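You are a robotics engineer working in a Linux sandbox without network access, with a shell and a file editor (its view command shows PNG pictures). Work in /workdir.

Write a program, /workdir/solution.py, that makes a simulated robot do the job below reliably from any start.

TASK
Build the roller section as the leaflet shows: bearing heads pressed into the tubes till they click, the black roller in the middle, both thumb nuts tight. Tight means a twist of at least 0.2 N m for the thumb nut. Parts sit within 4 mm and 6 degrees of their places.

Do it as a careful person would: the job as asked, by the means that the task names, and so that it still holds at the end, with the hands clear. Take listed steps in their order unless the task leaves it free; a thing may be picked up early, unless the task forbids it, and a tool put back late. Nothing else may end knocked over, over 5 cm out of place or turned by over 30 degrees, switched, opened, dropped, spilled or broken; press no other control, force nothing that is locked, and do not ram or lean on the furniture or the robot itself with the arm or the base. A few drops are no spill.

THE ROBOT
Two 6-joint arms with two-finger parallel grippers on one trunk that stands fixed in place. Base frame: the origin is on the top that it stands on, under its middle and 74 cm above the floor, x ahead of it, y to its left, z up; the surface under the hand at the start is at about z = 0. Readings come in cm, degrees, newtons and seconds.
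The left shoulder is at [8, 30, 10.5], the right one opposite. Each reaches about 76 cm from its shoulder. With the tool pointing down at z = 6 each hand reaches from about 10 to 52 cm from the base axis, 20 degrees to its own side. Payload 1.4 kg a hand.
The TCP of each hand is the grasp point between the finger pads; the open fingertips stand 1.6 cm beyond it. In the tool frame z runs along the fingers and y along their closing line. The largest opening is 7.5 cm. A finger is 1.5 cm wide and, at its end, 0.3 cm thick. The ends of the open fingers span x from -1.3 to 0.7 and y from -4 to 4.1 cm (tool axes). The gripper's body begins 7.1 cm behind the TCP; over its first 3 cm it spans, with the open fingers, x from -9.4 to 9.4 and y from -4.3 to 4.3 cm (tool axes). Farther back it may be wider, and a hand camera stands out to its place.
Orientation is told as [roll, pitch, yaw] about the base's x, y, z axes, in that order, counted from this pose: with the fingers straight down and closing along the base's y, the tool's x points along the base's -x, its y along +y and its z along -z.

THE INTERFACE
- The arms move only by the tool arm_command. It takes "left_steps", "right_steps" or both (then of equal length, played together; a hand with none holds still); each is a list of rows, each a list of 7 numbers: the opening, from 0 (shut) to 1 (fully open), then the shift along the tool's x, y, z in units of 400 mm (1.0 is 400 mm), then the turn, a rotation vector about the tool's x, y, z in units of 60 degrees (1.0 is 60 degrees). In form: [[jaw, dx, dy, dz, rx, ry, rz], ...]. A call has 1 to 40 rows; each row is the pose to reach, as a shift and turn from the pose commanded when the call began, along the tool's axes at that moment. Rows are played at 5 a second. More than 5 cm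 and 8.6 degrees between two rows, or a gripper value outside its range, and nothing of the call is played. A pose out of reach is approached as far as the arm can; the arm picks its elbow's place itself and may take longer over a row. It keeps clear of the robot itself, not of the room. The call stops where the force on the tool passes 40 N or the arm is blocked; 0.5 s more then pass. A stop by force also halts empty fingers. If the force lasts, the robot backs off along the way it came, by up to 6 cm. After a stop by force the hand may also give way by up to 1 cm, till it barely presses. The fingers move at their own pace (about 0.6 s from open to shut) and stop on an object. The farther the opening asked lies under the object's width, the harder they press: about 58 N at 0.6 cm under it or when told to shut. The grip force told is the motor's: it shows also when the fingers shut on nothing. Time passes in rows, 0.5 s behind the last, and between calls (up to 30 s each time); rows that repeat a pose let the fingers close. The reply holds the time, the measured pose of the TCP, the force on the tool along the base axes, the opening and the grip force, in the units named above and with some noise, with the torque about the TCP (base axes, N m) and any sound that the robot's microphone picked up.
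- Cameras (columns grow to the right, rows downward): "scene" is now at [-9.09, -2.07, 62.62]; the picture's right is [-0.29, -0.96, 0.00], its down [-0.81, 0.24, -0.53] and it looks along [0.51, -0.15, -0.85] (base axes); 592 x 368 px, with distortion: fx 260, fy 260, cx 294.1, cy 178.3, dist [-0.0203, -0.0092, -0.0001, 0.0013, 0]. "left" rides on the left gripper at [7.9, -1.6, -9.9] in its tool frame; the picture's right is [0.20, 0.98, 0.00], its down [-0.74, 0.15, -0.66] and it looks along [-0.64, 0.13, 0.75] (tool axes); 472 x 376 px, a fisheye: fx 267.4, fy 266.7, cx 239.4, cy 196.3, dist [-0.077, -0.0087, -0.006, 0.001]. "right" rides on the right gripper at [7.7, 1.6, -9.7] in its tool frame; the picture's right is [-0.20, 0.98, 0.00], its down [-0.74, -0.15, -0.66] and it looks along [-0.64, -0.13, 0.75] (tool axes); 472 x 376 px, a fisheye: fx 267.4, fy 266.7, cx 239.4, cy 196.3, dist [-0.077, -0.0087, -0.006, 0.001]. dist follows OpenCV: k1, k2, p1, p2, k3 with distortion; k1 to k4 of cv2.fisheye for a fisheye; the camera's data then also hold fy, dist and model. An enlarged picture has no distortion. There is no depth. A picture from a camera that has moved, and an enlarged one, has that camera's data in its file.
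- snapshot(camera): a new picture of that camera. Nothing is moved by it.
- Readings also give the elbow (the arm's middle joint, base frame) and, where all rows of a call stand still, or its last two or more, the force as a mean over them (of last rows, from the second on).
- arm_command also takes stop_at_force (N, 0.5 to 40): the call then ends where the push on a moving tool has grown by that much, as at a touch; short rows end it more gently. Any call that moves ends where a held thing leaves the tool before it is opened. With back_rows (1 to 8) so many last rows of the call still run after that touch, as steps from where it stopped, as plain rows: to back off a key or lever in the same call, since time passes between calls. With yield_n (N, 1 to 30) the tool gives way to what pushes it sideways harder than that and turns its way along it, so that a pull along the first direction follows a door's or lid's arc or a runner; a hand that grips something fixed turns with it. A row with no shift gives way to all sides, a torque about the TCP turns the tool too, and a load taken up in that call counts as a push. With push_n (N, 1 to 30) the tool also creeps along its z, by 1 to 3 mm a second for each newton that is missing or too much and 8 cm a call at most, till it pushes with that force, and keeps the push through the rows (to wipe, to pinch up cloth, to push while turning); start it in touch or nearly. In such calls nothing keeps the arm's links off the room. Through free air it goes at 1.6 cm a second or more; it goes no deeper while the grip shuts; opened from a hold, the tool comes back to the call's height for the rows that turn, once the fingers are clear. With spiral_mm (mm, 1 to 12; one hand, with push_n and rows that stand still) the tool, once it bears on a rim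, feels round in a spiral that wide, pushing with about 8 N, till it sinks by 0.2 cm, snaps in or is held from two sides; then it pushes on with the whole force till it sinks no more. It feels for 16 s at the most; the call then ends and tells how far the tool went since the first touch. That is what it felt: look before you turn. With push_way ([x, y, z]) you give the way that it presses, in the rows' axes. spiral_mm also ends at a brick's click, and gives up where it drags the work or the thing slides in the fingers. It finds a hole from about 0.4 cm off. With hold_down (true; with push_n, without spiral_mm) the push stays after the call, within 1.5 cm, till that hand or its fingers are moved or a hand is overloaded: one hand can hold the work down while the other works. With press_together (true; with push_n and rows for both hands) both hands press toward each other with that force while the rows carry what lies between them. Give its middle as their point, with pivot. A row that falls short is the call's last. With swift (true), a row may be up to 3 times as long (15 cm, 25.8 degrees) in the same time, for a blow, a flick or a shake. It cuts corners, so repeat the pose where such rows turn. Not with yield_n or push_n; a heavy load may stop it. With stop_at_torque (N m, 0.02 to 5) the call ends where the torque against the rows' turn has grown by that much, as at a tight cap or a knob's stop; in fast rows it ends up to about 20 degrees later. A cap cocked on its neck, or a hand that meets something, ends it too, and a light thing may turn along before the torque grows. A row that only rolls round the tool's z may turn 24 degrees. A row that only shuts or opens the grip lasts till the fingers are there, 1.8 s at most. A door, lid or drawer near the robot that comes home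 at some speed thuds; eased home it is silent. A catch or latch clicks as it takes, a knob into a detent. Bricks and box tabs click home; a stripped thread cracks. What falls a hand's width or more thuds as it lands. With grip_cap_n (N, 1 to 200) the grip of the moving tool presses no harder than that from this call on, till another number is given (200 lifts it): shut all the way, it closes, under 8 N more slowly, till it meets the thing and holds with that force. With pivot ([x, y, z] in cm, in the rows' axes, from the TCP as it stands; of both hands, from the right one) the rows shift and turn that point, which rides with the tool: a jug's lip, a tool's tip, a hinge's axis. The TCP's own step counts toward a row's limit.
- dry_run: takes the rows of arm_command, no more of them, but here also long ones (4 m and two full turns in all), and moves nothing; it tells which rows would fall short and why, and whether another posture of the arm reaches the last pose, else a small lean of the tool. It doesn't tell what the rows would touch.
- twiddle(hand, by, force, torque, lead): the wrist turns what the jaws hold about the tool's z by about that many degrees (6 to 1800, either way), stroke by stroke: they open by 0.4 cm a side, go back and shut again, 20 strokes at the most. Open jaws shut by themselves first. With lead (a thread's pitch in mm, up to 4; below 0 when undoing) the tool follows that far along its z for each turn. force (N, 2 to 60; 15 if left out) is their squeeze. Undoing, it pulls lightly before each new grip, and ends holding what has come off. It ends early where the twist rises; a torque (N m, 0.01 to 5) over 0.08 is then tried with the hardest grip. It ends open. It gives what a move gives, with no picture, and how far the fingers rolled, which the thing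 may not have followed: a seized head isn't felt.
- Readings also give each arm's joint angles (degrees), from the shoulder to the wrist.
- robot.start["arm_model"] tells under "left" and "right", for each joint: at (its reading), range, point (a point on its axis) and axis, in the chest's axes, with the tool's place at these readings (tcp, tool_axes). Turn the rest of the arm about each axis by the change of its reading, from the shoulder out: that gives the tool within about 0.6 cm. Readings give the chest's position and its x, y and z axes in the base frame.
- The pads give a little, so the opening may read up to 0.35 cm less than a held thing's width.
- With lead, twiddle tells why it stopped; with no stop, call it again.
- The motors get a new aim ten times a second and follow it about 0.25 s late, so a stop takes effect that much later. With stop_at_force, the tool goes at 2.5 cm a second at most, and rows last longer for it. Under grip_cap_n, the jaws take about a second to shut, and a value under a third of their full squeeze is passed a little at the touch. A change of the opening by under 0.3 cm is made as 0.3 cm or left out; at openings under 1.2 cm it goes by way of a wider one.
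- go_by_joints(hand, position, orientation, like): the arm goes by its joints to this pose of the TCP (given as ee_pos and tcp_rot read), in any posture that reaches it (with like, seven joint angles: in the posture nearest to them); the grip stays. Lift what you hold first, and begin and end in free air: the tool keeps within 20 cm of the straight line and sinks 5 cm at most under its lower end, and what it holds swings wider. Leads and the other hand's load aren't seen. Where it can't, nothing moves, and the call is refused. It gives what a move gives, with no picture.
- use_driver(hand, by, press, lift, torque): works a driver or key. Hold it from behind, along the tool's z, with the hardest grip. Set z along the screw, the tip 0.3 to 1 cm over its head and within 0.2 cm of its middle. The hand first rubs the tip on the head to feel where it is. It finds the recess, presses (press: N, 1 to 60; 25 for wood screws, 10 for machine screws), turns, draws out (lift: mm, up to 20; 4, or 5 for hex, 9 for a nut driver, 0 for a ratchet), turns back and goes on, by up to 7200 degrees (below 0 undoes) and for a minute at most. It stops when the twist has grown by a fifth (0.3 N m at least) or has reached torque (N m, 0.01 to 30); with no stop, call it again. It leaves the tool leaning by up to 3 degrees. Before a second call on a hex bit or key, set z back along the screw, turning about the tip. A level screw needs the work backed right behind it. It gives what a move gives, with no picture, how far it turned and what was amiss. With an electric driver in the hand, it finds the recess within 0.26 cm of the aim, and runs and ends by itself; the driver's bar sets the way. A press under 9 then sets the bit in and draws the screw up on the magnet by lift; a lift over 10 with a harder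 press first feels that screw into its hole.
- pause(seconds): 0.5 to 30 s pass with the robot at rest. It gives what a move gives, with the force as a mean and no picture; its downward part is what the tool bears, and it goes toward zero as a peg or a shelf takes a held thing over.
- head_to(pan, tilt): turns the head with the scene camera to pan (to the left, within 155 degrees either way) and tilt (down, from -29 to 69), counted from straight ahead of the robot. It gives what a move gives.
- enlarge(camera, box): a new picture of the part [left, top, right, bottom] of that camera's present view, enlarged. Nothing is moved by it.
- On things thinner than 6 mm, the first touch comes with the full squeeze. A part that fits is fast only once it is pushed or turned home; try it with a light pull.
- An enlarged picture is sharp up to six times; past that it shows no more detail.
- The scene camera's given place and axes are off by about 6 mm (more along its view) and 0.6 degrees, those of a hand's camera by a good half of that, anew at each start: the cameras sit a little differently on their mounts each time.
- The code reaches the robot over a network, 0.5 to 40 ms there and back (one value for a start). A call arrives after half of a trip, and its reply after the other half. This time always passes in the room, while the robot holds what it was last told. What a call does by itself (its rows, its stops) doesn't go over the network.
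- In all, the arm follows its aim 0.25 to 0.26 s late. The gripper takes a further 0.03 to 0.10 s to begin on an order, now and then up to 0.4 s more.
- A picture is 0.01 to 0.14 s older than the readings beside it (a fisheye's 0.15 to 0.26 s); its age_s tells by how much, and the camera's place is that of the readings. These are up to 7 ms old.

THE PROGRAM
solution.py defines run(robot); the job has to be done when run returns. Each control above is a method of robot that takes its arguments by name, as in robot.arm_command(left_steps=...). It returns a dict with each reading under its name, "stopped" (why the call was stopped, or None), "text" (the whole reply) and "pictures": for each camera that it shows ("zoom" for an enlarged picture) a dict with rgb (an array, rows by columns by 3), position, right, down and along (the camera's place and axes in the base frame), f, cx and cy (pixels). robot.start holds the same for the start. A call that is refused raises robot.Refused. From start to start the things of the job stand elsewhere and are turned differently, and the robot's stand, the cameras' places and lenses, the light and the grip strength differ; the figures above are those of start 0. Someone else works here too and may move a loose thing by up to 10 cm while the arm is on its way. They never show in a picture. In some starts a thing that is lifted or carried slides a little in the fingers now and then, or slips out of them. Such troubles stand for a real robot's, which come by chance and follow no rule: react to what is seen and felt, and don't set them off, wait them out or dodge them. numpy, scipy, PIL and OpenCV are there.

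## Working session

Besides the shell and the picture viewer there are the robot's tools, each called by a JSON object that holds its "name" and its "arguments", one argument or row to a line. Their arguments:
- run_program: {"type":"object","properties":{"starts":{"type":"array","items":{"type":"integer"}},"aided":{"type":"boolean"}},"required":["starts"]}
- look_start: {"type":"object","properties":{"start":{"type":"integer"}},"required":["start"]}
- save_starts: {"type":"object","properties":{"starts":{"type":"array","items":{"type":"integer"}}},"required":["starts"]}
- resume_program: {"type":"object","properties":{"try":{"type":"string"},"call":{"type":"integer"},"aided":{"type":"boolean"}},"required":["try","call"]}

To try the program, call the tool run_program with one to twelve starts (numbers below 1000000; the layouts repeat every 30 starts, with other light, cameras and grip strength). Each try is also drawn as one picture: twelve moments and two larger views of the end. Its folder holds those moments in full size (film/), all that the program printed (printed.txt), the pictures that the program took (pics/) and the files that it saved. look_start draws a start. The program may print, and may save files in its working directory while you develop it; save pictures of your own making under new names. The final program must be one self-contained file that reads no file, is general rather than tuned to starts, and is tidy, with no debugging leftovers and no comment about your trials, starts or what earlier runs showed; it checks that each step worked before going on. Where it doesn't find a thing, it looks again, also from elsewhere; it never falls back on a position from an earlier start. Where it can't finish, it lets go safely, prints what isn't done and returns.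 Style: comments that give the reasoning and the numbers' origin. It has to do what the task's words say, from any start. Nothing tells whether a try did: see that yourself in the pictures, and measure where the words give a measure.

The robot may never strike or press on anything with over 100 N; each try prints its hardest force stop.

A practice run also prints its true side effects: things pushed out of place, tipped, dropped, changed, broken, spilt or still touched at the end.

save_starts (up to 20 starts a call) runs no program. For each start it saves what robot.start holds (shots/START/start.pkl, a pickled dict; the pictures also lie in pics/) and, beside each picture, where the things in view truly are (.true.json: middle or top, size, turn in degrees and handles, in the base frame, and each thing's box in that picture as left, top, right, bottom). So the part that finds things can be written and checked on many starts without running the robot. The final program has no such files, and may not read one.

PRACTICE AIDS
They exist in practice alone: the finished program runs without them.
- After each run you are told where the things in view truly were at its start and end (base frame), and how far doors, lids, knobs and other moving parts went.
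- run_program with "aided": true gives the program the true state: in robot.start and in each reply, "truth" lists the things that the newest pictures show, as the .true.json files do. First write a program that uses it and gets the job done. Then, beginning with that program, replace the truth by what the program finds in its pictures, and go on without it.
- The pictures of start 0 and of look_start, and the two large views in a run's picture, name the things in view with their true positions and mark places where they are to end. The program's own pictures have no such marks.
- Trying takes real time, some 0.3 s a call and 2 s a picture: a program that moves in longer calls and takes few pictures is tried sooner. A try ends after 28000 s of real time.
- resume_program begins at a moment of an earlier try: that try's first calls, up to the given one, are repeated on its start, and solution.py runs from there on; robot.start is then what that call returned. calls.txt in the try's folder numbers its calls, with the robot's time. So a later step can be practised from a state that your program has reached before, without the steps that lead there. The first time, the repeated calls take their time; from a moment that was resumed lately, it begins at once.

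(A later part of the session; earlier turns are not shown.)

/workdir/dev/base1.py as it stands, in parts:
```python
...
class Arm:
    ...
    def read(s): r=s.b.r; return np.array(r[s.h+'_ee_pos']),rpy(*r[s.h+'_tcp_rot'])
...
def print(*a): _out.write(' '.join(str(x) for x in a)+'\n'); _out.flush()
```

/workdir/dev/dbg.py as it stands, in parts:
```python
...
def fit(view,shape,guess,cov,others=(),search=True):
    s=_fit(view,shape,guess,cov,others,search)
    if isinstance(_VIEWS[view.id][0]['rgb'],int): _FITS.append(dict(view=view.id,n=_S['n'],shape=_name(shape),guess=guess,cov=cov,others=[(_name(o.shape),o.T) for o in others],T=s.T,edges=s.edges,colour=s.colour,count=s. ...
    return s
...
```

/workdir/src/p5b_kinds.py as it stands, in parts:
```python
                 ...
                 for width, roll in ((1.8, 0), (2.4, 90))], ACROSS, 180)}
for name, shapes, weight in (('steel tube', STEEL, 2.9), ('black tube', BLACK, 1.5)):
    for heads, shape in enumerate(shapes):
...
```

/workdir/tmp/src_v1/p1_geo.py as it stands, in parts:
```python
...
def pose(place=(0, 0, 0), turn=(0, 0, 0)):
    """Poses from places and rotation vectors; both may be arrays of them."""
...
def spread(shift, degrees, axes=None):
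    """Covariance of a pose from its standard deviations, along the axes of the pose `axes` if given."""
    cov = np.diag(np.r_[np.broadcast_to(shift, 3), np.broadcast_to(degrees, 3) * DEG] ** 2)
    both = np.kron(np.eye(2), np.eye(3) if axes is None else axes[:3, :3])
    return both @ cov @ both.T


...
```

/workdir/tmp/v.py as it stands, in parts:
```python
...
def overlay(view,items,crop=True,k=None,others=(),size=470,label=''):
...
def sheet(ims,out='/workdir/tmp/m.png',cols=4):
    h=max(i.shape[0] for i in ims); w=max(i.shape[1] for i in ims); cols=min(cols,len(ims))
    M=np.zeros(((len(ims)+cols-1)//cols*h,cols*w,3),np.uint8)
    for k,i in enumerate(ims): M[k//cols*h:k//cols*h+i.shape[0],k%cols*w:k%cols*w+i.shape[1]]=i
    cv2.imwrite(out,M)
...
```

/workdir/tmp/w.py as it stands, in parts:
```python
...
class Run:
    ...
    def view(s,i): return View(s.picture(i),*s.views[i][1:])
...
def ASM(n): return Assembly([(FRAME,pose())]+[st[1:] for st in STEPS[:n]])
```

{"name": "run_program", "arguments": {
  "starts": [0,2,5,8,13,14,17,18],
  "aided": true
}}

```text
start 0: the program ran to its end; ended at 1489 s after 770 calls; force stops 0; side effects: none; picture: runs/027_start0/film.png
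truly, at the start (base frame, cm): roller frame middle [39.2, -6.9, 4.4], turned -92.0 degrees; steel roller tube middle [45.9, 14.6, 3.7], turned 2.0 degrees; rubber roller tube middle [29.9, 14.0, 3.7], turned 2.0 degrees; steel roller tube middle [37.9, 14.3, 3.7], turned 2.0 degrees; side guide middle [29.4, -40.9, 2.4], turned 98.0 degrees; side guide middle [37.9, -50.7, 2.1], turned 113.0 degrees; bearing head middle [48.0, -22.8, 3.1], turned -136.0 degrees; bearing head middle [48.1, -34.1, 3.1], turned -168.0 degrees; bearing head middle [39.2, -24.6, 3.1], turned -107.0 degrees; bearing head middle [38.0, -33.5, 3.1], turned 90.0 degrees; bearing head middle [30.0, -25.7, 3.1], turned 90.0 degrees; bearing head middle [30.0, -33.5, 3.1], turned 90.0 degrees; thumb nut middle [28.9, 34.0, 1.2], turned -170.0 degrees; thumb nut middle [30.1, 24.5, 2.1], turned 92.0 degrees; bearing board middle [37.5, -35.5, 0.6], turned -90.0 degrees; tube board middle [37.3, 19.8, 1.8], turned -88.0 degrees
truly, at the end (base frame, cm): roller frame middle [39.2, -6.9, 4.4], turned -92.0 degrees; steel roller tube middle [31.8, -6.5, 4.1], turned -2.0 degrees; rubber roller tube middle [39.2, -7.0, 4.1], turned -2.0 degrees; steel roller tube middle [46.7, -7.3, 4.1], turned 177.0 degrees; side guide middle [29.4, -40.9, 2.4], turned 98.0 degrees; side guide middle [38.9, -15.1, 6.4], turned 88.0 degrees; bearing head middle [39.4, 0.1, 4.1], turned -2.0 degrees; bearing head middle [31.5, -13.6, 4.1], turned -2.0 degrees; bearing head middle [38.9, -14.0, 4.1], turned -2.0 degrees; bearing head middle [32.0, 0.5, 4.1], turned -2.0 degrees; bearing head middle [46.5, -14.3, 4.1], turned 178.0 degrees; bearing head middle [47.0, -0.2, 4.1], turned -2.0 degrees; thumb nut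 middle [28.9, 34.0, 1.2], turned -169.0 degrees; thumb nut middle [30.1, 24.5, 2.1], turned 92.0 degrees
the first steel roller: the frame was moved while it was looked at
the first steel roller: the frame was moved while it was looked at
the second guide: the frame is not in sight
the second guide: the frame is not in sight
the second guide: the frame is not in sight
the second guide: the frame is not in sight
the second guide: the frame is not in sight
the second guide: the frame is not in sight
the second guide: the frame is not in sight
the second guide: the frame is not in sight
Not done: the second guide, the first thumb nut, the second thumb nut

start 2: the program ran to its end; ended at 2061 s after 1151 calls; force stops 0; side effects: none; picture: runs/027_start2/film.png
truly, at the start (base frame, cm): roller frame middle [38.6, -9.0, 4.4], turned -90.0 degrees; steel roller tube middle [45.7, 14.3, 3.7], turned -2.0 degrees; rubber roller tube middle [29.7, 15.0, 3.7], turned -2.0 degrees; steel roller tube middle [37.7, 14.7, 3.7], turned -2.0 degrees; side guide middle [48.5, -40.6, 2.4], turned -90.0 degrees; side guide middle [23.3, -36.8, 1.2], turned 0.0 degrees; bearing head middle [48.4, -22.9, 3.1], turned 91.0 degrees; bearing head middle [45.5, -30.4, 3.1], turned -96.0 degrees; bearing head middle [38.0, -25.7, 3.1], turned 90.0 degrees; bearing head middle [38.0, -33.5, 3.1], turned 90.0 degrees; bearing head middle [30.0, -25.7, 3.1], turned 90.0 degrees; bearing head middle [29.6, -38.9, 3.1], turned -141.0 degrees; thumb nut middle [40.6, 37.9, 0.9], turned 106.0 degrees; thumb nut middle [33.1, 25.3, 2.1], turned 84.0 degrees; bearing board middle [37.5, -35.5, 0.6], turned -90.0 degrees; tube board middle [37.6, 20.2, 1.8], turned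 -92.0 degrees
truly, at the end (base frame, cm): roller frame middle [38.6, -9.0, 4.4], turned -90.0 degrees; steel roller tube middle [31.1, -9.0, 4.1], turned 0.0 degrees; rubber roller tube middle [38.5, -8.9, 4.1], turned 0.0 degrees; steel roller tube middle [46.1, -9.0, 4.1], turned 180.0 degrees; side guide middle [38.5, -17.2, 6.2], turned -90.0 degrees; side guide middle [38.6, -0.7, 6.2], turned 90.0 degrees; bearing head middle [38.5, -16.0, 4.1], turned -180.0 degrees; bearing head middle [46.1, -16.1, 4.1], turned 0.0 degrees; bearing head middle [31.1, -16.0, 4.1], turned -180.0 degrees; bearing head middle [31.1, -1.9, 4.1], turned 0.0 degrees; bearing head middle [38.5, -1.9, 4.1], turned -180.0 degrees; bearing head middle [46.1, -2.0, 4.1], turned 0.0 degrees; thumb nut middle [34.8, -0.8, 8.3], turned -29.0 degrees; thumb nut middle [42.3, -17.2, 8.3], turned -5.0 degrees; orange wiper middle [35.4, 45.5, 1.7], its own corners [[25.2, 43.6, 2.4], [26.5, 51.3, 0.1], [45.1, 55.8, 0.1], [33.2, 41.5, 1.4]], 29% lying open
the first steel roller: the frame was moved while it was looked at
The roller section is built.

start 5: the program ran to its end; ended at 2235 s after 1270 calls; force stops 0; side effects: none; picture: runs/027_start5/film.png
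truly, at the start (base frame, cm): roller frame middle [38.2, -6.0, 4.4], turned -84.0 degrees; steel roller tube middle [45.8, 14.6, 3.7], turned 2.0 degrees; rubber roller tube middle [29.8, 14.1, 3.7], turned 2.0 degrees; steel roller tube middle [37.8, 14.4, 3.7], turned 2.0 degrees; side guide middle [37.8, -41.2, 2.4], turned -89.0 degrees; side guide middle [37.9, -46.7, 2.4], turned -89.0 degrees; bearing head middle [48.7, -23.9, 3.1], turned -98.0 degrees; bearing head middle [44.5, -35.1, 3.1], turned 179.0 degrees; bearing head middle [35.0, -25.5, 3.1], turned 8.0 degrees; bearing head middle [37.8, -34.0, 3.1], turned 91.0 degrees; bearing head middle [25.8, -23.0, 3.1], turned -138.0 degrees; bearing head middle [29.8, -34.1, 3.1], turned 91.0 degrees; thumb nut middle [29.4, 34.2, 1.1], turned -75.0 degrees; thumb nut middle [30.2, 24.7, 2.1], turned 92.0 degrees; bearing board middle [37.3, -36.0, 0.6], turned -89.0 degrees; tube board middle [37.3, 19.9, 1.8], turned -88.0 degrees
truly, at the end (base frame, cm): roller frame middle [38.2, -6.1, 4.4], turned -84.0 degrees; steel roller tube middle [30.7, -6.9, 4.1], turned 6.0 degrees; rubber roller tube middle [38.2, -6.1, 4.1], turned -174.0 degrees; steel roller tube middle [45.6, -5.4, 4.1], turned 5.0 degrees; side guide middle [39.0, -14.3, 6.2], turned -84.0 degrees; side guide middle [37.3, 2.1, 6.2], turned -84.0 degrees; bearing head middle [37.5, 0.9, 4.1], turned -174.0 degrees; bearing head middle [38.9, -13.1, 4.1], turned -174.0 degrees; bearing head middle [31.4, -13.8, 4.1], turned -174.0 degrees; bearing head middle [30.0, 0.1, 4.1], turned 6.0 degrees; bearing head middle [46.3, -12.4, 4.1], turned -174.0 degrees; bearing head middle [44.9, 1.6, 4.1], turned 6.0 degrees; thumb nut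 middle [33.6, 1.7, 8.3], turned 127.0 degrees; thumb nut middle [42.7, -13.9, 8.3], turned 14.0 degrees
the black roller: the right arm stopped: stopped in row 6 (right hand): the held thing left the tool; the commanded pose is now the measured one
the second steel roller: the right arm stopped: stopped in row 7 (right hand): the held thing left the tool; the commanded pose is now the measured one
the first thumb nut: the left arm stopped: fell short
The roller section is built.

start 8: the program ran to its end; ended at 2143 s after 1156 calls; force stops 0; side effects: none; picture: runs/027_start8/film.png
truly, at the start (base frame, cm): roller frame middle [31.5, -13.0, 4.4], turned -90.0 degrees; steel roller tube middle [41.9, 8.8, 3.7], turned -1.0 degrees; rubber roller tube middle [25.9, 9.1, 3.7], turned -1.0 degrees; steel roller tube middle [33.9, 8.9, 3.7], turned -1.0 degrees; side guide middle [33.0, -45.7, 2.4], turned -90.0 degrees; side guide middle [35.0, -55.4, 2.2], turned 117.0 degrees; bearing head middle [41.0, -30.7, 3.1], turned 90.0 degrees; bearing head middle [41.0, -38.5, 3.1], turned 90.0 degrees; bearing head middle [33.2, -25.8, 2.7], turned 50.0 degrees; bearing head middle [33.0, -38.5, 3.1], turned 90.0 degrees; bearing head middle [23.5, -29.2, 3.1], turned 43.0 degrees; bearing head middle [25.0, -38.5, 3.1], turned 90.0 degrees; thumb nut middle [22.0, 24.4, 2.1], turned -32.0 degrees; thumb nut middle [35.6, 21.6, 2.1], turned -71.0 degrees; bearing board middle [32.5, -40.5, 0.6], turned -90.0 degrees; orange wiper middle [30.2, 40.7, 1.9], its own corners [[20.3, 38.6, 2.6], [21.5, 46.3, 0.1], [40.1, 50.6, 0.1], [27.3, 36.2, 1.0]], 28% lying open
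truly, at the end (base frame, cm): roller frame middle [31.5, -13.0, 4.4], turned -90.0 degrees; steel roller tube middle [24.0, -12.9, 4.1], turned -180.0 degrees; rubber roller tube middle [31.5, -13.0, 4.1], turned 0.0 degrees; steel roller tube middle [38.9, -13.1, 4.1], turned 0.0 degrees; side guide middle [31.5, -4.8, 6.2], turned -91.0 degrees; side guide middle [31.4, -21.2, 6.2], turned 90.0 degrees; bearing head middle [38.9, -20.1, 4.1], turned 180.0 degrees; bearing head middle [39.0, -6.0, 4.1], turned 0.0 degrees; bearing head middle [24.0, -20.0, 4.1], turned 180.0 degrees; bearing head middle [31.5, -6.0, 4.1], turned 0.0 degrees; bearing head middle [24.0, -5.9, 4.1], turned 0.0 degrees; bearing head middle [31.4, -20.0, 4.1], turned 180.0 degrees; thumb nut middle [27.7, -4.8, 8.3], turned -166.0 degrees; thumb nut middle [35.2, -21.2, 8.3], turned 133.0 degrees; orange wiper middle [30.2, 40.7, 1.9], its own corners [[20.3, 38.6, 2.6], [21.5, 46.3, 0.1], [40.1, 50.6, 0.1], [27.3, 36.2, 1.0]], 28% lying open
the first steel roller: the frame was moved while it was looked at
The roller section is built.

start 13: the program ran to its end; ended at 2198 s after 1307 calls; force stops 0; side effects: none; picture: runs/027_start13/film.png
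truly, at the start (base frame, cm): roller frame middle [37.2, -6.7, 4.4], turned -1.0 degrees; steel roller tube middle [40.5, 16.0, 3.7], turned 1.0 degrees; rubber roller tube middle [24.5, 15.6, 3.7], turned 1.0 degrees; steel roller tube middle [32.5, 15.8, 3.7], turned 1.0 degrees; side guide middle [32.0, -41.0, 2.4], turned -87.0 degrees; side guide middle [39.5, -47.4, 2.4], turned 95.0 degrees; bearing head middle [39.1, -25.6, 3.1], turned 93.0 degrees; bearing head middle [39.6, -33.3, 3.1], turned 93.0 degrees; bearing head middle [31.1, -26.0, 3.1], turned 93.0 degrees; bearing head middle [31.6, -33.8, 3.1], turned 93.0 degrees; bearing head middle [22.0, -25.2, 3.1], turned -42.0 degrees; bearing head middle [23.6, -34.3, 3.1], turned 93.0 degrees; thumb nut middle [27.9, 31.6, 2.1], turned -12.0 degrees; thumb nut middle [24.9, 26.1, 2.1], turned 91.0 degrees; tube board middle [32.1, 21.3, 1.8], turned -89.0 degrees; bearing board middle [31.2, -35.8, 0.6], turned -87.0 degrees
truly, at the end (base frame, cm): roller frame middle [37.2, -6.7, 4.4], turned -1.0 degrees; steel roller tube middle [37.3, 0.8, 4.1], turned -91.0 degrees; rubber roller tube middle [37.2, -6.7, 4.1], turned -91.0 degrees; steel roller tube middle [37.0, -14.2, 4.1], turned 89.0 degrees; side guide middle [28.9, -6.6, 6.2], turned -1.0 degrees; side guide middle [45.5, -6.8, 6.2], turned 179.0 degrees; bearing head middle [44.1, -14.3, 4.1], turned 97.0 degrees; bearing head middle [44.3, -6.8, 4.1], turned 89.0 degrees; bearing head middle [44.4, 0.6, 4.1], turned 89.0 degrees; thumb nut middle [28.9, -10.3, 8.3], turned -122.0 degrees; thumb nut middle [45.5, -3.1, 8.3], turned -2.0 degrees; orange wiper middle [30.2, 45.6, 1.9], its own corners [[20.3, 43.6, 2.6], [21.5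, 51.3, 0.1], [40.1, 55.6, 0.1], [28.1, 41.8, 0.9]], 28% lying open
the first steel roller: the left arm stopped: stopped in row 13 (left hand): the held thing left the tool; the commanded pose is now the measured one
the black roller: the fingers missed the bearing head
the black roller: the right arm stopped: stopped in row 8 (right hand): the held thing left the tool; the commanded pose is now the measured one
The roller section is built.

start 14: the program ran to its end; ended at 953 s after 544 calls; force stops 0; side effects: none; picture: runs/027_start14/film.png
truly, at the start (base frame, cm): roller frame middle [25.7, -12.8, 4.4], turned 174.0 degrees; steel roller tube middle [46.0, 10.2, 3.7], turned 3.0 degrees; rubber roller tube middle [30.1, 9.4, 3.7], turned 3.0 degrees; steel roller tube middle [38.0, 9.8, 3.7], turned 3.0 degrees; side guide middle [38.0, -45.7, 2.4], turned -90.0 degrees; side guide middle [34.7, -55.8, 2.1], turned -68.0 degrees; bearing head middle [48.2, -30.9, 3.1], turned -180.0 degrees; bearing head middle [46.0, -38.5, 3.1], turned 90.0 degrees; bearing head middle [38.0, -30.7, 3.1], turned 90.0 degrees; bearing head middle [38.0, -38.5, 3.1], turned 90.0 degrees; bearing head middle [26.4, -30.0, 3.1], turned 138.0 degrees; bearing head middle [30.0, -38.5, 3.1], turned 90.0 degrees; thumb nut middle [23.0, 22.9, 1.3], turned 101.0 degrees; thumb nut middle [36.5, 21.0, 2.1], turned 7.0 degrees; orange wiper middle [35.2, 40.7, 1.9], its own corners [[25.3, 38.6, 2.6], [26.5, 46.3, 0.1], [45.1, 50.6, 0.1], [32.3, 36.2, 1.0]], 28% lying open; tube board middle [37.4, 15.3, 1.8], turned -87.0 degrees
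truly, at the end (base frame, cm): roller frame middle [25.7, -12.8, 4.4], turned 174.0 degrees; steel roller tube middle [46.0, 10.2, 3.7], turned 3.0 degrees; rubber roller tube middle [30.0, 9.5, 3.7], turned 4.0 degrees; steel roller tube middle [25.1, -20.3, 4.1], turned -96.0 degrees; side guide middle [38.0, -45.7, 2.4], turned -90.0 degrees; side guide middle [34.7, -55.8, 2.1], turned -68.0 degrees; bearing head middle [18.1, -19.6, 4.1], turned 84.0 degrees; bearing head middle [47.6, -36.6, 3.1], turned 72.0 degrees; bearing head middle [29.6, 16.5, 3.7], turned 3.0 degrees; bearing head middle [32.1, -21.0, 4.1], turned -96.0 degrees; bearing head middle [26.4, -30.0, 3.1], turned 137.0 degrees; bearing head middle [39.6, -40.9, 3.1], turned 96.0 degrees; thumb nut middle [23.0, 22.9, 1.3], turned 101.0 degrees; thumb nut middle [36.5, 21.0, 2.1], turned 7.0 degrees
the black roller: the left arm stopped: stopped in row 12 (left hand): the held thing left the tool; the commanded pose is now the measured one
the black roller: the fingers missed the bearing head
the black roller: the fingers missed the bearing head
the black roller: the fingers missed the bearing head
the black roller: the fingers missed the bearing head
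the black roller: the fingers missed the bearing head
the black roller: the fingers missed the bearing head
the black roller: the fingers missed the bearing head
Not done: the black roller, the second steel roller, the first guide, the second guide, the first thumb nut, the second thumb nut

start 17: the program ran to its end; ended at 2955 s after 1569 calls; force stops 0; side effects: none; picture: runs/027_start17/film.png
truly, at the start (base frame, cm): roller frame middle [37.4, 8.6, 4.4], turned -93.0 degrees; steel roller tube middle [45.8, 29.0, 3.7], turned 0.0 degrees; rubber roller tube middle [29.8, 29.0, 3.7], turned 0.0 degrees; steel roller tube middle [37.8, 29.0, 3.7], turned 0.0 degrees; side guide middle [28.3, -25.6, 2.4], turned 93.0 degrees; side guide middle [35.2, -36.9, 0.9], turned 179.0 degrees; bearing head middle [48.7, -8.2, 3.1], turned -105.0 degrees; bearing head middle [45.6, -19.1, 3.1], turned 88.0 degrees; bearing head middle [37.8, -11.1, 3.1], turned 88.0 degrees; bearing head middle [37.6, -18.9, 3.1], turned 88.0 degrees; bearing head middle [29.8, -10.9, 3.1], turned 88.0 degrees; bearing head middle [29.6, -18.7, 3.1], turned 88.0 degrees; thumb nut middle [22.8, 46.4, 1.1], turned 109.0 degrees; thumb nut middle [30.5, 39.5, 2.1], turned 90.0 degrees; tube board middle [37.5, 34.5, 1.8], turned -90.0 degrees; bearing board middle [37.0, -20.9, 0.6], turned -92.0 degrees
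truly, at the end (base frame, cm): roller frame middle [37.4, 8.6, 4.4], turned -93.0 degrees; steel roller tube middle [29.9, 9.0, 4.1], turned -3.0 degrees; rubber roller tube middle [37.4, 8.6, 4.1], turned -3.0 degrees; steel roller tube middle [44.9, 8.2, 4.1], turned -9.0 degrees; side guide middle [37.0, 0.3, 6.2], turned -93.0 degrees; side guide middle [37.8, 16.8, 6.2], turned -93.0 degrees; bearing head middle [37.8, 15.6, 4.1], turned -3.0 degrees; bearing head middle [44.5, 1.1, 4.1], turned -3.0 degrees; bearing head middle [45.3, 15.2, 4.1], turned 177.0 degrees; bearing head middle [37.0, 1.6, 4.1], turned 177.0 degrees; bearing head middle [30.3, 16.1, 4.1], turned -3.0 degrees; bearing head middle [29.6, 2.0, 4.1], turned 177.0 degrees; thumb nut middle [40.7, 0.2, 8.3], turned -62.0 degrees; thumb nut middle [34.1, 17.0, 8.3], turned -10.0 degrees; orange wiper middle [35.2, 60.7, 1.9], its own corners [[25.3, 58.6, 2.6], [26.5, 66.3, 0.1], [45.1, 70.6, 0.1], [32.3, 56.2, 1.0]], 28% lying open
the first steel roller: the frame was moved while it was looked at
the first guide: the right arm stopped: stopped in row 5 (right hand): the held thing left the tool; the commanded pose is now the measured one
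the first guide: the fingers missed the side guide
the first guide: the fingers missed the side guide
the first guide: the right arm stopped: stopped in row 11 (right hand): the held thing left the tool; the commanded pose is now the measured one
the second guide: no hand can get at the side guide
the second guide: no hand can get at the side guide
the second guide: no hand can get at the side guide
the second guide: no hand can get at the side guide
the second guide: no hand can get at the side guide
the second thumb nut: the fingers missed the thumb nut
the second thumb nut: no hand can get at the thumb nut
the second thumb nut: no hand can get at the thumb nut
the second thumb nut: no hand can get at the thumb nut
the second thumb nut: no hand can get at the thumb nut
The roller section is built.

start 18: the program ran to its end; ended at 574 s after 358 calls; force stops 0; side effects: none; picture: runs/027_start18/film.png
truly, at the start (base frame, cm): roller frame middle [25.9, 1.4, 4.4], turned 91.0 degrees; steel roller tube middle [45.8, 24.0, 3.7], turned 0.0 degrees; rubber roller tube middle [29.8, 24.0, 3.7], turned 0.0 degrees; steel roller tube middle [37.8, 24.0, 3.7], turned 0.0 degrees; side guide middle [41.1, -31.3, 2.4], turned -88.0 degrees; side guide middle [38.0, -36.2, 2.4], turned -90.0 degrees; bearing head middle [46.0, -15.7, 3.1], turned 90.0 degrees; bearing head middle [46.0, -23.5, 3.1], turned 90.0 degrees; bearing head middle [38.0, -15.7, 3.1], turned 90.0 degrees; bearing head middle [38.0, -23.5, 3.1], turned 90.0 degrees; bearing head middle [23.3, -14.3, 2.7], turned 13.0 degrees; bearing head middle [30.0, -23.5, 3.1], turned 90.0 degrees; thumb nut middle [23.4, 41.2, 1.1], turned 175.0 degrees; thumb nut middle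 [30.5, 34.5, 2.1], turned 90.0 degrees; tube board middle [37.5, 29.5, 1.8], turned -90.0 degrees; bearing board middle [37.5, -25.5, 0.6], turned -90.0 degrees
truly, at the end (base frame, cm): roller frame middle [25.9, 1.4, 4.4], turned 91.0 degrees; steel roller tube middle [45.8, 24.0, 3.7], turned 0.0 degrees; rubber roller tube middle [29.8, 24.0, 3.7], turned 0.0 degrees; steel roller tube middle [37.8, 24.0, 3.7], turned 0.0 degrees; side guide middle [41.1, -31.3, 2.4], turned -88.0 degrees; side guide middle [38.0, -36.2, 2.4], turned -90.0 degrees; bearing head middle [46.0, -15.7, 3.1], turned 90.0 degrees; bearing head middle [46.0, -23.5, 3.1], turned 90.0 degrees; bearing head middle [38.0, -15.7, 3.1], turned 90.0 degrees; bearing head middle [38.0, -23.5, 3.1], turned 90.0 degrees; bearing head middle [23.3, -14.3, 2.7], turned 13.0 degrees; bearing head middle [30.0, -23.5, 3.1], turned 90.0 degrees; thumb nut middle [23.4, 41.2, 1.1], turned 175.0 degrees; thumb nut middle [30.5, 34.5, 2.1], turned 90.0 degrees; orange wiper middle [35.2, 55.7, 1.9], its own corners [[25.3, 53.6, 2.6], [26.5, 61.3, 0.1], [45.1, 65.6, 0.1], [32.3, 51.2, 1.0]], 28% lying open
the first steel roller: the frame was moved while it was looked at
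the first steel roller: the frame was moved while it was looked at
the first steel roller: the frame was moved while it was looked at
the first steel roller: the frame was moved while it was looked at
the first steel roller: the frame was moved while it was looked at
the first steel roller: the frame was moved while it was looked at
the first steel roller: the frame was moved while it was looked at
the first steel roller: the frame was moved while it was looked at
Not done: the first steel roller, the black roller, the second steel roller, the first guide, the second guide, the first thumb nut, the second thumb nut
```

```bash
cd /workdir; for s in 0 2 5 8 13 14 17 18; do tail -1 runs/027_start$s/out.txt; done; grep -n -B3 "moved while" runs/027_start18/out.txt | grep -v enlarge | cut -c1-200 | head -24; grep "^\[[0-9|]*\] frame" runs/027_start18/out.txt; grep -A4 "done 4" runs/027_start0/out.txt | cut -c1-200; grep "sight frame" runs/027_start0/out.txt | tail -12 | cut -c1-200
```

```text
[770|1489] real 3126.79 cpu 930.02
[1151|2061] real 3710.44 cpu 534.91
[1270|2235] real 4318.26 cpu 606.47
[1156|2143] real 3840.95 cpu 520.51
[1307|2198] real 3678.58 cpu 284.47
[544|953] real 1727.14 cpu 239.30
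[1569|2955] real 6519.28 cpu 1964.67
[358|574] real 942.89 cpu 233.94
25-[38|79] cal left 0.71 314 [ 0.05  0.03  0.01 -0.   -0.    0.  ]
26-[38|79] errors left [-0.09 -0.22 -0.03  2.72  1.69 -0.55  0.71  0.19 -0.26  0.27 -0.35 -0.    0.26  0.02  0.5  -0.44 -0.1  -0.14] 0.57
27-[47|86]   sight frame 0.79 0.94 374 [-0.24 -0.01  0.43] 0.33 err[-0.48  0.4   0.42] t0
28:[47|86] SETBACK the frame was moved while it was looked at
--
54-[81|146] cal left 0.68 269 [ 0.05  0.12 -0.11  0.    0.   -0.  ]
55-[81|146] errors left [-0.25 -0.17 -0.4   2.92  1.71 -0.67  0.59  0.3  -0.06  0.36 -0.34 -0.    0.27 -0.04  0.61 -0.39 -0.08 -0.13] 0.70
56-[90|154]   sight frame 0.78 0.95 374 [-0.14  0.01  0.27] 0.32 err[-0.49  0.4   0.43] t0
57:[90|154] SETBACK the frame was moved while it was looked at
--
83-[124|214] cal left 0.76 231 [ 0.06 -0.02  0.03 -0.    0.    0.  ]
84-[124|214] errors left [-0.28 -0.33 -0.27  2.87  1.73 -0.69  0.61  0.27 -0.12  0.33 -0.25 -0.    0.24 -0.    0.55 -0.37 -0.05 -0.1 ] 0.77
85-[133|221]   sight frame 0.78 0.95 374 [-0.14  0.01  0.26] 0.32 err[-0.49  0.4   0.43] t0
86:[133|221] SETBACK the frame was moved while it was looked at
--
112-[167|284] cal left 0.82 203 [ 0.03  0.01 -0.01  0.01  0.    0.  ]
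113-[167|284] errors left [-0.16 -0.03 -0.07  2.67  1.77 -0.62  0.61  0.2   0.01  0.2  -0.41 -0.    0.26 -0.03  0.55 -0.54 -0.06 -0.11] 0.77
114-[176|291]   sight frame 0.78 0.95 374 [-0.14  0.01  0.27] 0.33 err[-0.49  0.4   0.44] t0
115:[176|291] SETBACK the frame was moved while it was looked at
--
141-[210|355] cal left 0.74 284 [ 0.    0.05  0.01  0.   -0.    0.  ]
142-[210|355] errors left [-0.09 -0.16 -0.47  3.04  1.72 -0.5   0.58  0.2  -0.14  0.26 -0.37 -0.    0.28 -0.01  0.59 -0.39 -0.12 -0.17] 0.74
143-[219|360]   sight frame 0.78 0.95 374 [-0.14  0.01  0.26] 0.31 err[-0.48  0.4   0.43] t0
144:[219|360] SETBACK the frame was moved while it was looked at
[14|11] frame 1.18 [25.42  0.89  0.63] [ 1.    0.03 -0.  ]
[57|91] frame 1.05 [25.54  1.81  0.18] [1.   0.03 0.  ]
[100|159] frame 1.06 [25.54  1.81  0.18] [1.   0.03 0.  ]
[143|225] frame 1.05 [25.54  1.81  0.18] [1.   0.03 0.  ]
[186|295] frame 1.05 [25.54  1.81  0.18] [1.   0.03 0.  ]
[229|365] frame 1.05 [25.54  1.81  0.18] [1.   0.03 0.  ]
[272|432] frame 1.06 [25.54  1.81  0.18] [1.   0.03 0.  ]
[315|504] frame 1.06 [25.54  1.81  0.18] [1.   0.03 0.  ]
[681|1225] CHECKPOINT done 4
[690|1230]   sight frame 0.55 0.83 880 [-0.33 -0.01  0.44] 0.45 err[-0.05 -0.13  0.53] t0
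[690|1230] SETBACK the frame is not in sight
[700|1263]   sight frame 0.57 0.81 883 [-0.4  -0.01  0.52] 0.57 err[-0.11 -0.14  0.61] t0
[700|1263] SETBACK the frame is not in sight
[647|1169]   sight frame 0.90 1.00 108 [ 0.04  0.03 -0.08] 0.16 err[-1.54 26.69 -3.88] t0
[647|1169]   sight frame 0.88 1.00 96 [ 0.03 -0.02 -0.03] 0.13 err[ -1.59 -28.75  -3.83] t0
[660|1196]   sight frame 0.69 0.85 413 [-0.   -0.01  0.13] 0.30 err[ 0.23 -0.09  0.22] t0
[670|1208]   sight frame 0.69 0.94 333 [-0.07 -0.04  0.03] 0.14 err[ 0.16 -0.11  0.13] t0
[690|1230]   sight frame 0.55 0.83 880 [-0.33 -0.01  0.44] 0.45 err[-0.05 -0.13  0.53] t0
[700|1263]   sight frame 0.57 0.81 883 [-0.4  -0.01  0.52] 0.57 err[-0.11 -0.14  0.61] t0
[710|1295]   sight frame 0.53 0.83 879 [-0.25 -0.02  0.35] 0.32 err[ 0.02 -0.13  0.44] t0
[720|1328]   sight frame 0.55 0.83 880 [-0.34 -0.01  0.46] 0.49 err[-0.06 -0.13  0.55] t0
[730|1360]   sight frame 0.55 0.81 882 [-0.35 -0.01  0.47] 0.50 err[-0.07 -0.13  0.56] t0
[740|1392]   sight frame 0.53 0.84 877 [-0.18 -0.02  0.26] 0.21 err[ 0.08 -0.13  0.35] t0
[750|1425]   sight frame 0.57 0.83 882 [-0.39 -0.01  0.51] 0.58 err[-0.1  -0.13  0.6 ] t0
[760|1457]   sight frame 0.57 0.84 882 [-0.4  -0.01  0.52] 0.59 err[-0.11 -0.14  0.62] t0
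```

```bash
cd /workdir; cat > tmp/h1.py <<'EOF'
exec(open('/workdir/tmp/w.py').read())
import re
def lastsurvey(R,k=-1):
    idx=[i for i,v in enumerate(R.views) if isinstance(v[0]['rgb'],str)]; return R.view(idx[k])
ims=[]
for name,n in (('027_start0',4),('027_start8',7)):
    R=Run(name); v=lastsurvey(R); 
    m=re.findall(r"\] frame [\d.]+ \[(.*?)\] \[(.*?)\]",open(R.dir+'/out.txt').read())[-1]; p,x=(np.array(a.split(),float) for a in m)
    T=pose(p*(1,1,0),np.arctan2(x[1],x[0])*Z); sh=ASM(n)
    s=fit(v,sh,T,spread(.5,1)); print(name,s.edges,s.colour,s.count,s.T[:3,3])
    s2=fit(v,sh,T,spread((.5,.5,.01),(.02,.02,1))); print('  planar',s2.edges,s2.colour,s2.T[:3,3])
    ims.append(overlay(v,[(sh,s.T)],size=800))
sheet(ims,cols=2)
EOF
OMP_NUM_THREADS=1 python tmp/h1.py; for s in 0 2 5 8 13 14 17 18; do echo $s $(grep -m1 "\] frame" runs/027_start$s/out.txt); grep -m1 -A0 "sight frame" runs/027_start$s/out.txt; done
```

```text
027_start0 0.5456549100509253 0.8253968253968254 884 [39.12 -6.97  0.54]
  planar 0.490050954840464 0.8095238095238095 [39.56 -6.99  0.  ]
027_start8 0.7281016390090306 0.7323943661971831 1011 [ 31.31 -13.03   0.18]
  planar 0.6390018016479897 0.7571428571428571 [ 31.44 -13.03   0.  ]
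0 [14|11] frame 1.16 [39.26 -7.32 -0.14] [ 1. -0.04 -0. ]
[47|90]   sight frame 0.76 0.97 364 [-0.22  0.03  0.29] 0.19 err[ 0.11 -0.05  0.28] t0
2 [14|11] frame 1.19 [39.27 -9.06 -0.3 ] [1. 0.02 0.01]
[47|94]   sight frame 0.83 0.73 369 [-0.14  0.02  0.19] 0.11 err[0.14 0.22 0.18] t0
5 [14|11] frame 1.12 [38.63 -6.56 -1.07] [1. 0.1 0. ]
[47|92]   sight frame 0.79 0.67 370 [-0.07  0.    0.1 ] 0.11 err[0.29 0.21 0.09] t0
8 [14|11] frame 1.18 [ 31.12 -12.85 -0.81] [ 1. -0. -0.]
[47|91]   sight frame 0.80 0.73 372 [-0.14  0.04  0.21] 0.13 err[-0.17  0.05  0.2 ] t0
13 [14|11] frame 1.25 [37.55 -7.59 -0.83] [-0.02 -1. 0.02]
[47|91]   sight frame 0.83 0.77 347 [-0.08  0.01  0.11] 0.06 err[0.36 0.22 0.1 ] t0
14 [14|11] frame 1.21 [ 25.88 -13.14 -0.5 ] [-0.1 -1. -0. ]
[47|93]   sight frame 0.83 0.79 367 [-0.04  0.02  0.07] 0.24 err[ 0.46 -0.35  0.06] t0
17 [14|11] frame 1.11 [37.4 8.43 -0.84] [ 1. -0.05 0. ]
[47|88]   sight frame 0.74 0.75 367 [-0.18 -0.03  0.25] 0.09 err[-0.18 -0.05  0.24] t0
18 [14|11] frame 1.18 [25.42 0.89 0.63] [ 1. 0.03 -0. ]
[47|86]   sight frame 0.79 0.94 374 [-0.24 -0.01  0.43] 0.33 err[-0.48  0.4   0.42] t0
```

View /workdir/tmp/m.png

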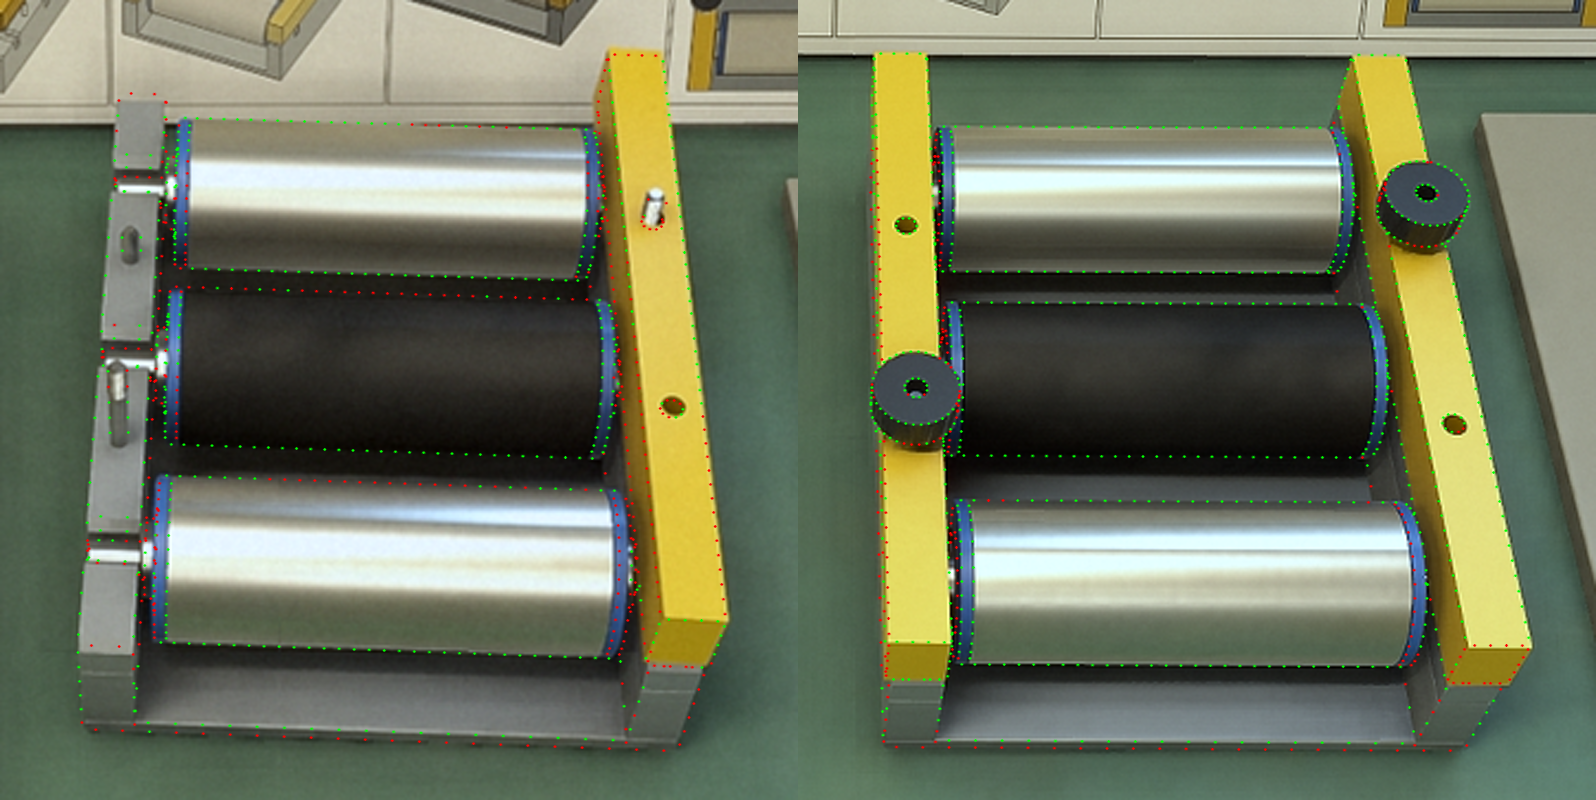

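```bash
cd /workdir; grep -h "descent" runs/027_start*/out.txt | awk '{$1="";print}' | grep -v head | cut -c1-170 | sed 's/descent //; s/steel tube/S/; s/black tube/B/; s/side guide/G/; s/thumb nut/N/; s/  */ /g' | grep -v "^ N" | head -70
```

```text
 S [ 0.02 -0.02 -0.15 0.03 -0.02 -0.14] [0.0, 1.1, 3.1]
 B [-0.09 -0.07 -0.16 -0.07 -0.07 -0.16] [0.5, 0.0, 3.2]
 S [-0.01 0.03 -0.06 -0.07 0.03 -0.02] [-1.3, -1.3, 1.2]
 G [0.03 0.03 2.07 0.03 0.03 2.07 0.03 0.03 2.07 0.03 0.04 1.98] [-0.1, -0.2, 0.4]
 G [0.15 0.04 0.11 0.15 0.01 0.06] [1.5, 0.9, 8.3]
 S [-0.09 0.05 -0.11 -0.09 0.02 -0.08] [-0.5, -0.6, 2.8]
 B [ 0.24 -0.1 1.6 0.25 -0.31 1.06] [0.5, 2.2, 5.7]
 B [ 0.09 0.04 0.01 0.09 -0.03 0. ] [0.4, 0.5, 0.2]
 S [-0.16 -0.04 0.17 -0.16 -0.06 0.02] [0.2, 0.9, -2.7]
 G [-0.03 -0.06 1.84 -0.03 -0.06 1.84 -0.03 -0.06 1.84 -0.02 -0.06 1.81] [0.2, 1.3, -0.4]
 G [-0.1 -0.08 0.01 -0.11 -0.08 -0.01] [-0.2, -0.4, 5.6]
 G [-0.11 -0.12 1.82 -0.11 -0.12 1.82 -0.11 -0.12 1.82 -0.1 -0.12 1.81] [2.1, 1.6, -1.1]
 G [-0.01 -0.05 0.22 -0.03 -0.05 0.16] [1.0, 1.2, -0.6]
 S [-0.22 -0.01 0.12 -0.13 -0.02 1.73] [-0.3, -0.6, 13.0]
 S [-0.03 0.01 -0.53 0.03 -0. 0.9 ] [-1.6, 0.2, 0.5]
 S [-0.12 0.03 0.1 -0.03 0.02 1.76] [-1.1, -2.0, 10.5]
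 S [-0.07 -0.01 0.02 -0.06 0.04 0.02] [-0.7, -0.4, 3.3]
 S [ 0.06 -0.01 -0.03 0.04 -0.01 0.03] [-0.8, -0.7, 4.5]
 B [ 0.04 0.04 -0.18 -0.03 0.04 -0.12] [0.8, 0.4, 2.8]
 S [-0.01 -0.02 0.18 -0. -0.02 0.21] [0.5, 1.7, 4.2]
 G [-0.08 -0.04 2. -0.08 -0.04 2. -0.08 -0.04 2. -0.08 -0.06 1.99] [1.3, -0.2, 0.0]
 G [-0.12 -0.04 0.36 -0.12 -0.05 0.42] [0.2, 2.0, 6.4]
 G [-0.03 -0.02 1.93 -0.03 -0.02 1.93 -0.03 -0.02 1.93 -0.03 -0. 1.94] [1.7, 1.3, -0.4]
 G [ 0.06 -0.02 0.2 0.06 -0.06 0.11] [0.6, 0.5, 2.2]
 S [-0.03 -0.05 -0.26 -0.07 -0.05 -0.25] [-0.8, 0.6, 2.4]
 B [ 0.01 0.12 -0.03 0.04 0.12 0.03] [2.2, -3.3, -1.8]
 S [-0.01 0.04 -0. 0.02 0.04 -0.02] [0.1, -0.7, 3.8]
 G [-0.13 0. 3.59 -0.13 0. 3.59 -0.13 0. 3.59 -0.13 0.02 3.42] [-0.8, 0.3, 7.0]
 G [-0.05 -0.05 1.81 -0.05 -0.05 1.81 -0.05 -0.05 1.81 -0.05 -0.04 1.81] [-0.6, 0.5, -0.1]
 G [-0. -0.06 0.01 -0. -0.05 0.07] [1.7, -0.1, 4.3]
 G [0. 0.02 1.97 0. 0.02 1.97 0. 0.02 1.97 0. 0.02 1.95] [2.0, 2.0, -0.6]
 G [0.03 0.12 0.23 0.03 0.13 0.3 ] [1.1, 2.1, 0.9]
 S [0.05 0.05 0.1 0.06 0.06 0.15] [3.0, -2.8, -5.1]
 B [-0.02 -0.07 0.34 0. -0.07 0.56] [2.2, -2.5, -2.8]
 S [-0.09 -0. -0.02 -0.01 0.01 -0.01] [-0.1, -1.0, 0.9]
 G [-0.06 0.02 1.88 -0.06 0.02 1.88 -0.06 0.02 1.88 -0.06 -0. 1.87] [1.6, 1.3, -0.2]
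 G [-0.07 0.03 0.12 -0.08 0.07 0.12] [-0.5, 0.6, 4.9]
 G [ 0.06 -0.03 1.8 0.06 -0.03 1.8 0.06 -0.03 1.8 0.06 -0.07 1.82] [1.9, 2.4, -0.8]
 G [-0.07 0.05 0.06 -0.07 0.08 0.11] [0.1, 0.9, 5.8]
 S [ 0.01 0.01 -0.05 0.04 0.01 0.07] [0.6, 1.3, 0.5]
 B [-0.07 0. -0.01 -0.04 0. -0.01] [-0.2, -0.8, 4.3]
 S [-0.03 0.04 0.07 -0.08 0.04 0.04] [-0.7, 0.1, 5.5]
 G [-0.02 0.04 1.97 -0.02 0.04 1.97 -0.02 0.04 1.97 -0.02 0.02 1.91] [0.8, 0.6, 1.3]
 G [-0.02 0.04 0.03 -0.02 0.03 0.05] [0.6, -0.3, 6.6]
 G [-0.13 -0.01 2. -0.13 -0.01 2. -0.13 -0.01 2. -0.13 0.01 1.96] [1.5, 1.3, -0.1]
 G [-0.06 0.14 0.4 -0.06 0.17 0.46] [0.6, 2.4, 4.0]
```

```bash
cd /workdir; grep -v "settle\|  >\|sight" runs/027_start14/out.txt | sed -n '/done 1/,$p' | cut -c1-200 | head -48
```

```text
[291|536] CHECKPOINT done 1
[300|541] plans [6.51 6.72 6.71 6.4  7.23]
[300|541] pick right bearing head [ 38.43 -31.12   3.09] 0.80 3.49 [-0.5   0.    2.62] [ 0.5   0.   -0.87]
[307|560]   took bearing head 0.87 1.00 [0.04 0.02 0.06]
[310|564] pick left black tube [30.53  9.04  3.75] 1.34 2.90 [0. 0. 3.] [-0.94  0.   -0.34]
[316|578]   took black tube 4.95 5.00 [ 0.03  0.11 -0.02]
[318|582] SETBACK the left arm stopped: stopped in row 12 (left hand): the held thing left the tool; the commanded pose is now the measured one
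[332|595] found black tube 1.35 [30.58  9.3   3.61] err[ 0.58 -0.3  -0.09] t90
[332|595] plans [6.51 6.72 6.71 6.4  7.23 7.66]
[332|595] pick left black tube [30.39  9.26  3.9 ] 1.00 2.90 [0. 0. 3.] [-0.94  0.   -0.34]
[338|618]   took black tube 4.90 5.00 [ 0.01  0.11 -0.08]
[341|622] hover left black tube 2.18 [16.   7.   6.5] [0. 0. 1.] [-0.47 -0.81 -0.34]
[350|640] hover right bearing head 2.62 [15.98  7.07 12.89] [0.02 0.   1.  ] [-0.15  0.48 -0.86]
[362|658]   descent bearing head [-0.01  0.01  0.21] [-0.1, 1.4, 0.8]
[363|660]   push 10 [16.16  7.05 13.1 ] [-1.0, -1.5, 5.7] 
[364|661]   push 18 [16.07  6.73 12.7 ] [-0.4, -2.2, 19.1] snap
[371|677] CHECKPOINT pressed
[371|677] plans [5.41 5.43 6.21 5.75 4.04 4.93]
[371|677] hover left black tube 3.66 [30.53  9.04  3.75] [-0.05  1.    0.01] [ 0.02 -0.33 -0.94]
[382|701] pick right bearing head [ 46.4  -38.92   3.1 ] 0.80 3.62 [-0.5   0.    2.62] [ 0.5   0.   -0.87]
[391|715]   took bearing head 0.00 1.00 [-0.46  0.13 -0.58]
[394|720] SETBACK the fingers missed the bearing head
[406|733] found bearing head 1.15 [ 48.52 -37.36   2.58] err[ 0.92 -0.76 -0.52] t0
[406|733] plans [5.41 5.43 6.21 5.75 4.04 4.93]
[406|733] pick right bearing head [ 30.39 -38.91   3.1 ] 0.80 3.62 [-0.5   0.    2.62] [ 0.5   0.   -0.87]
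[415|755]   took bearing head 0.00 1.00 [-0.39  0.18 -0.49]
[418|760] SETBACK the fingers missed the bearing head
[429|766] frame 1.17 [ 26.19 -13.17   0.07] [-0.1 -1.   0. ]
[429|766] found bearing head 1.19 [ 32.16 -39.01   2.6 ] err[ 0.76 -0.71 -0.5 ] t0
[429|766] plans [5.41 5.43 6.21 5.75 4.04 4.93]
[429|766] pick right bearing head [ 31.81 -38.69   3.11] 0.80 3.62 [-0.5   0.    2.62] [ 0.5   0.   -0.87]
[438|809]   took bearing head 0.00 1.00 [-0.43  0.11 -0.53]
[441|813] SETBACK the fingers missed the bearing head
[452|819] found bearing head 1.21 [ 33.27 -39.86   2.63] err[ 0.67 -0.76 -0.47] t0
[452|819] plans [5.41 5.43 6.21 5.75 4.04 4.93]
[452|819] pick right bearing head [ 32.95 -39.56   3.1 ] 0.80 3.62 [-0.5   0.    2.62] [ 0.5   0.   -0.87]
[461|842]   took bearing head 0.00 1.00 [-0.5   0.18 -0.56]
[464|846] SETBACK the fingers missed the bearing head
[475|852] found bearing head 1.20 [ 35.02 -40.35   2.59] err[ 0.72 -0.75 -0.51] t0
[475|852] plans [5.41 5.43 6.21 5.75 4.04 4.93]
[475|852] pick right bearing head [ 34.67 -40.02   3.09] 0.80 3.58 [-0.5   0.    2.62] [ 0.5   0.   -0.87]
[484|875]   took bearing head 0.00 1.00 [-0.52  0.16 -0.72]
[487|880] SETBACK the fingers missed the bearing head
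[498|886] found bearing head 1.17 [ 36.96 -40.76   2.58] err[ 0.76 -0.76 -0.52] t0
[498|886] plans [5.41 5.43 6.21 5.75 4.04 4.93]
[498|886] pick right bearing head [ 36.57 -40.4    3.11] 0.80 3.57 [-0.5   0.    2.62] [ 0.5   0.   -0.87]
[507|908]   took bearing head 0.00 1.00 [-0.45  0.17 -0.55]
[510|914] SETBACK the fingers missed the bearing head
```

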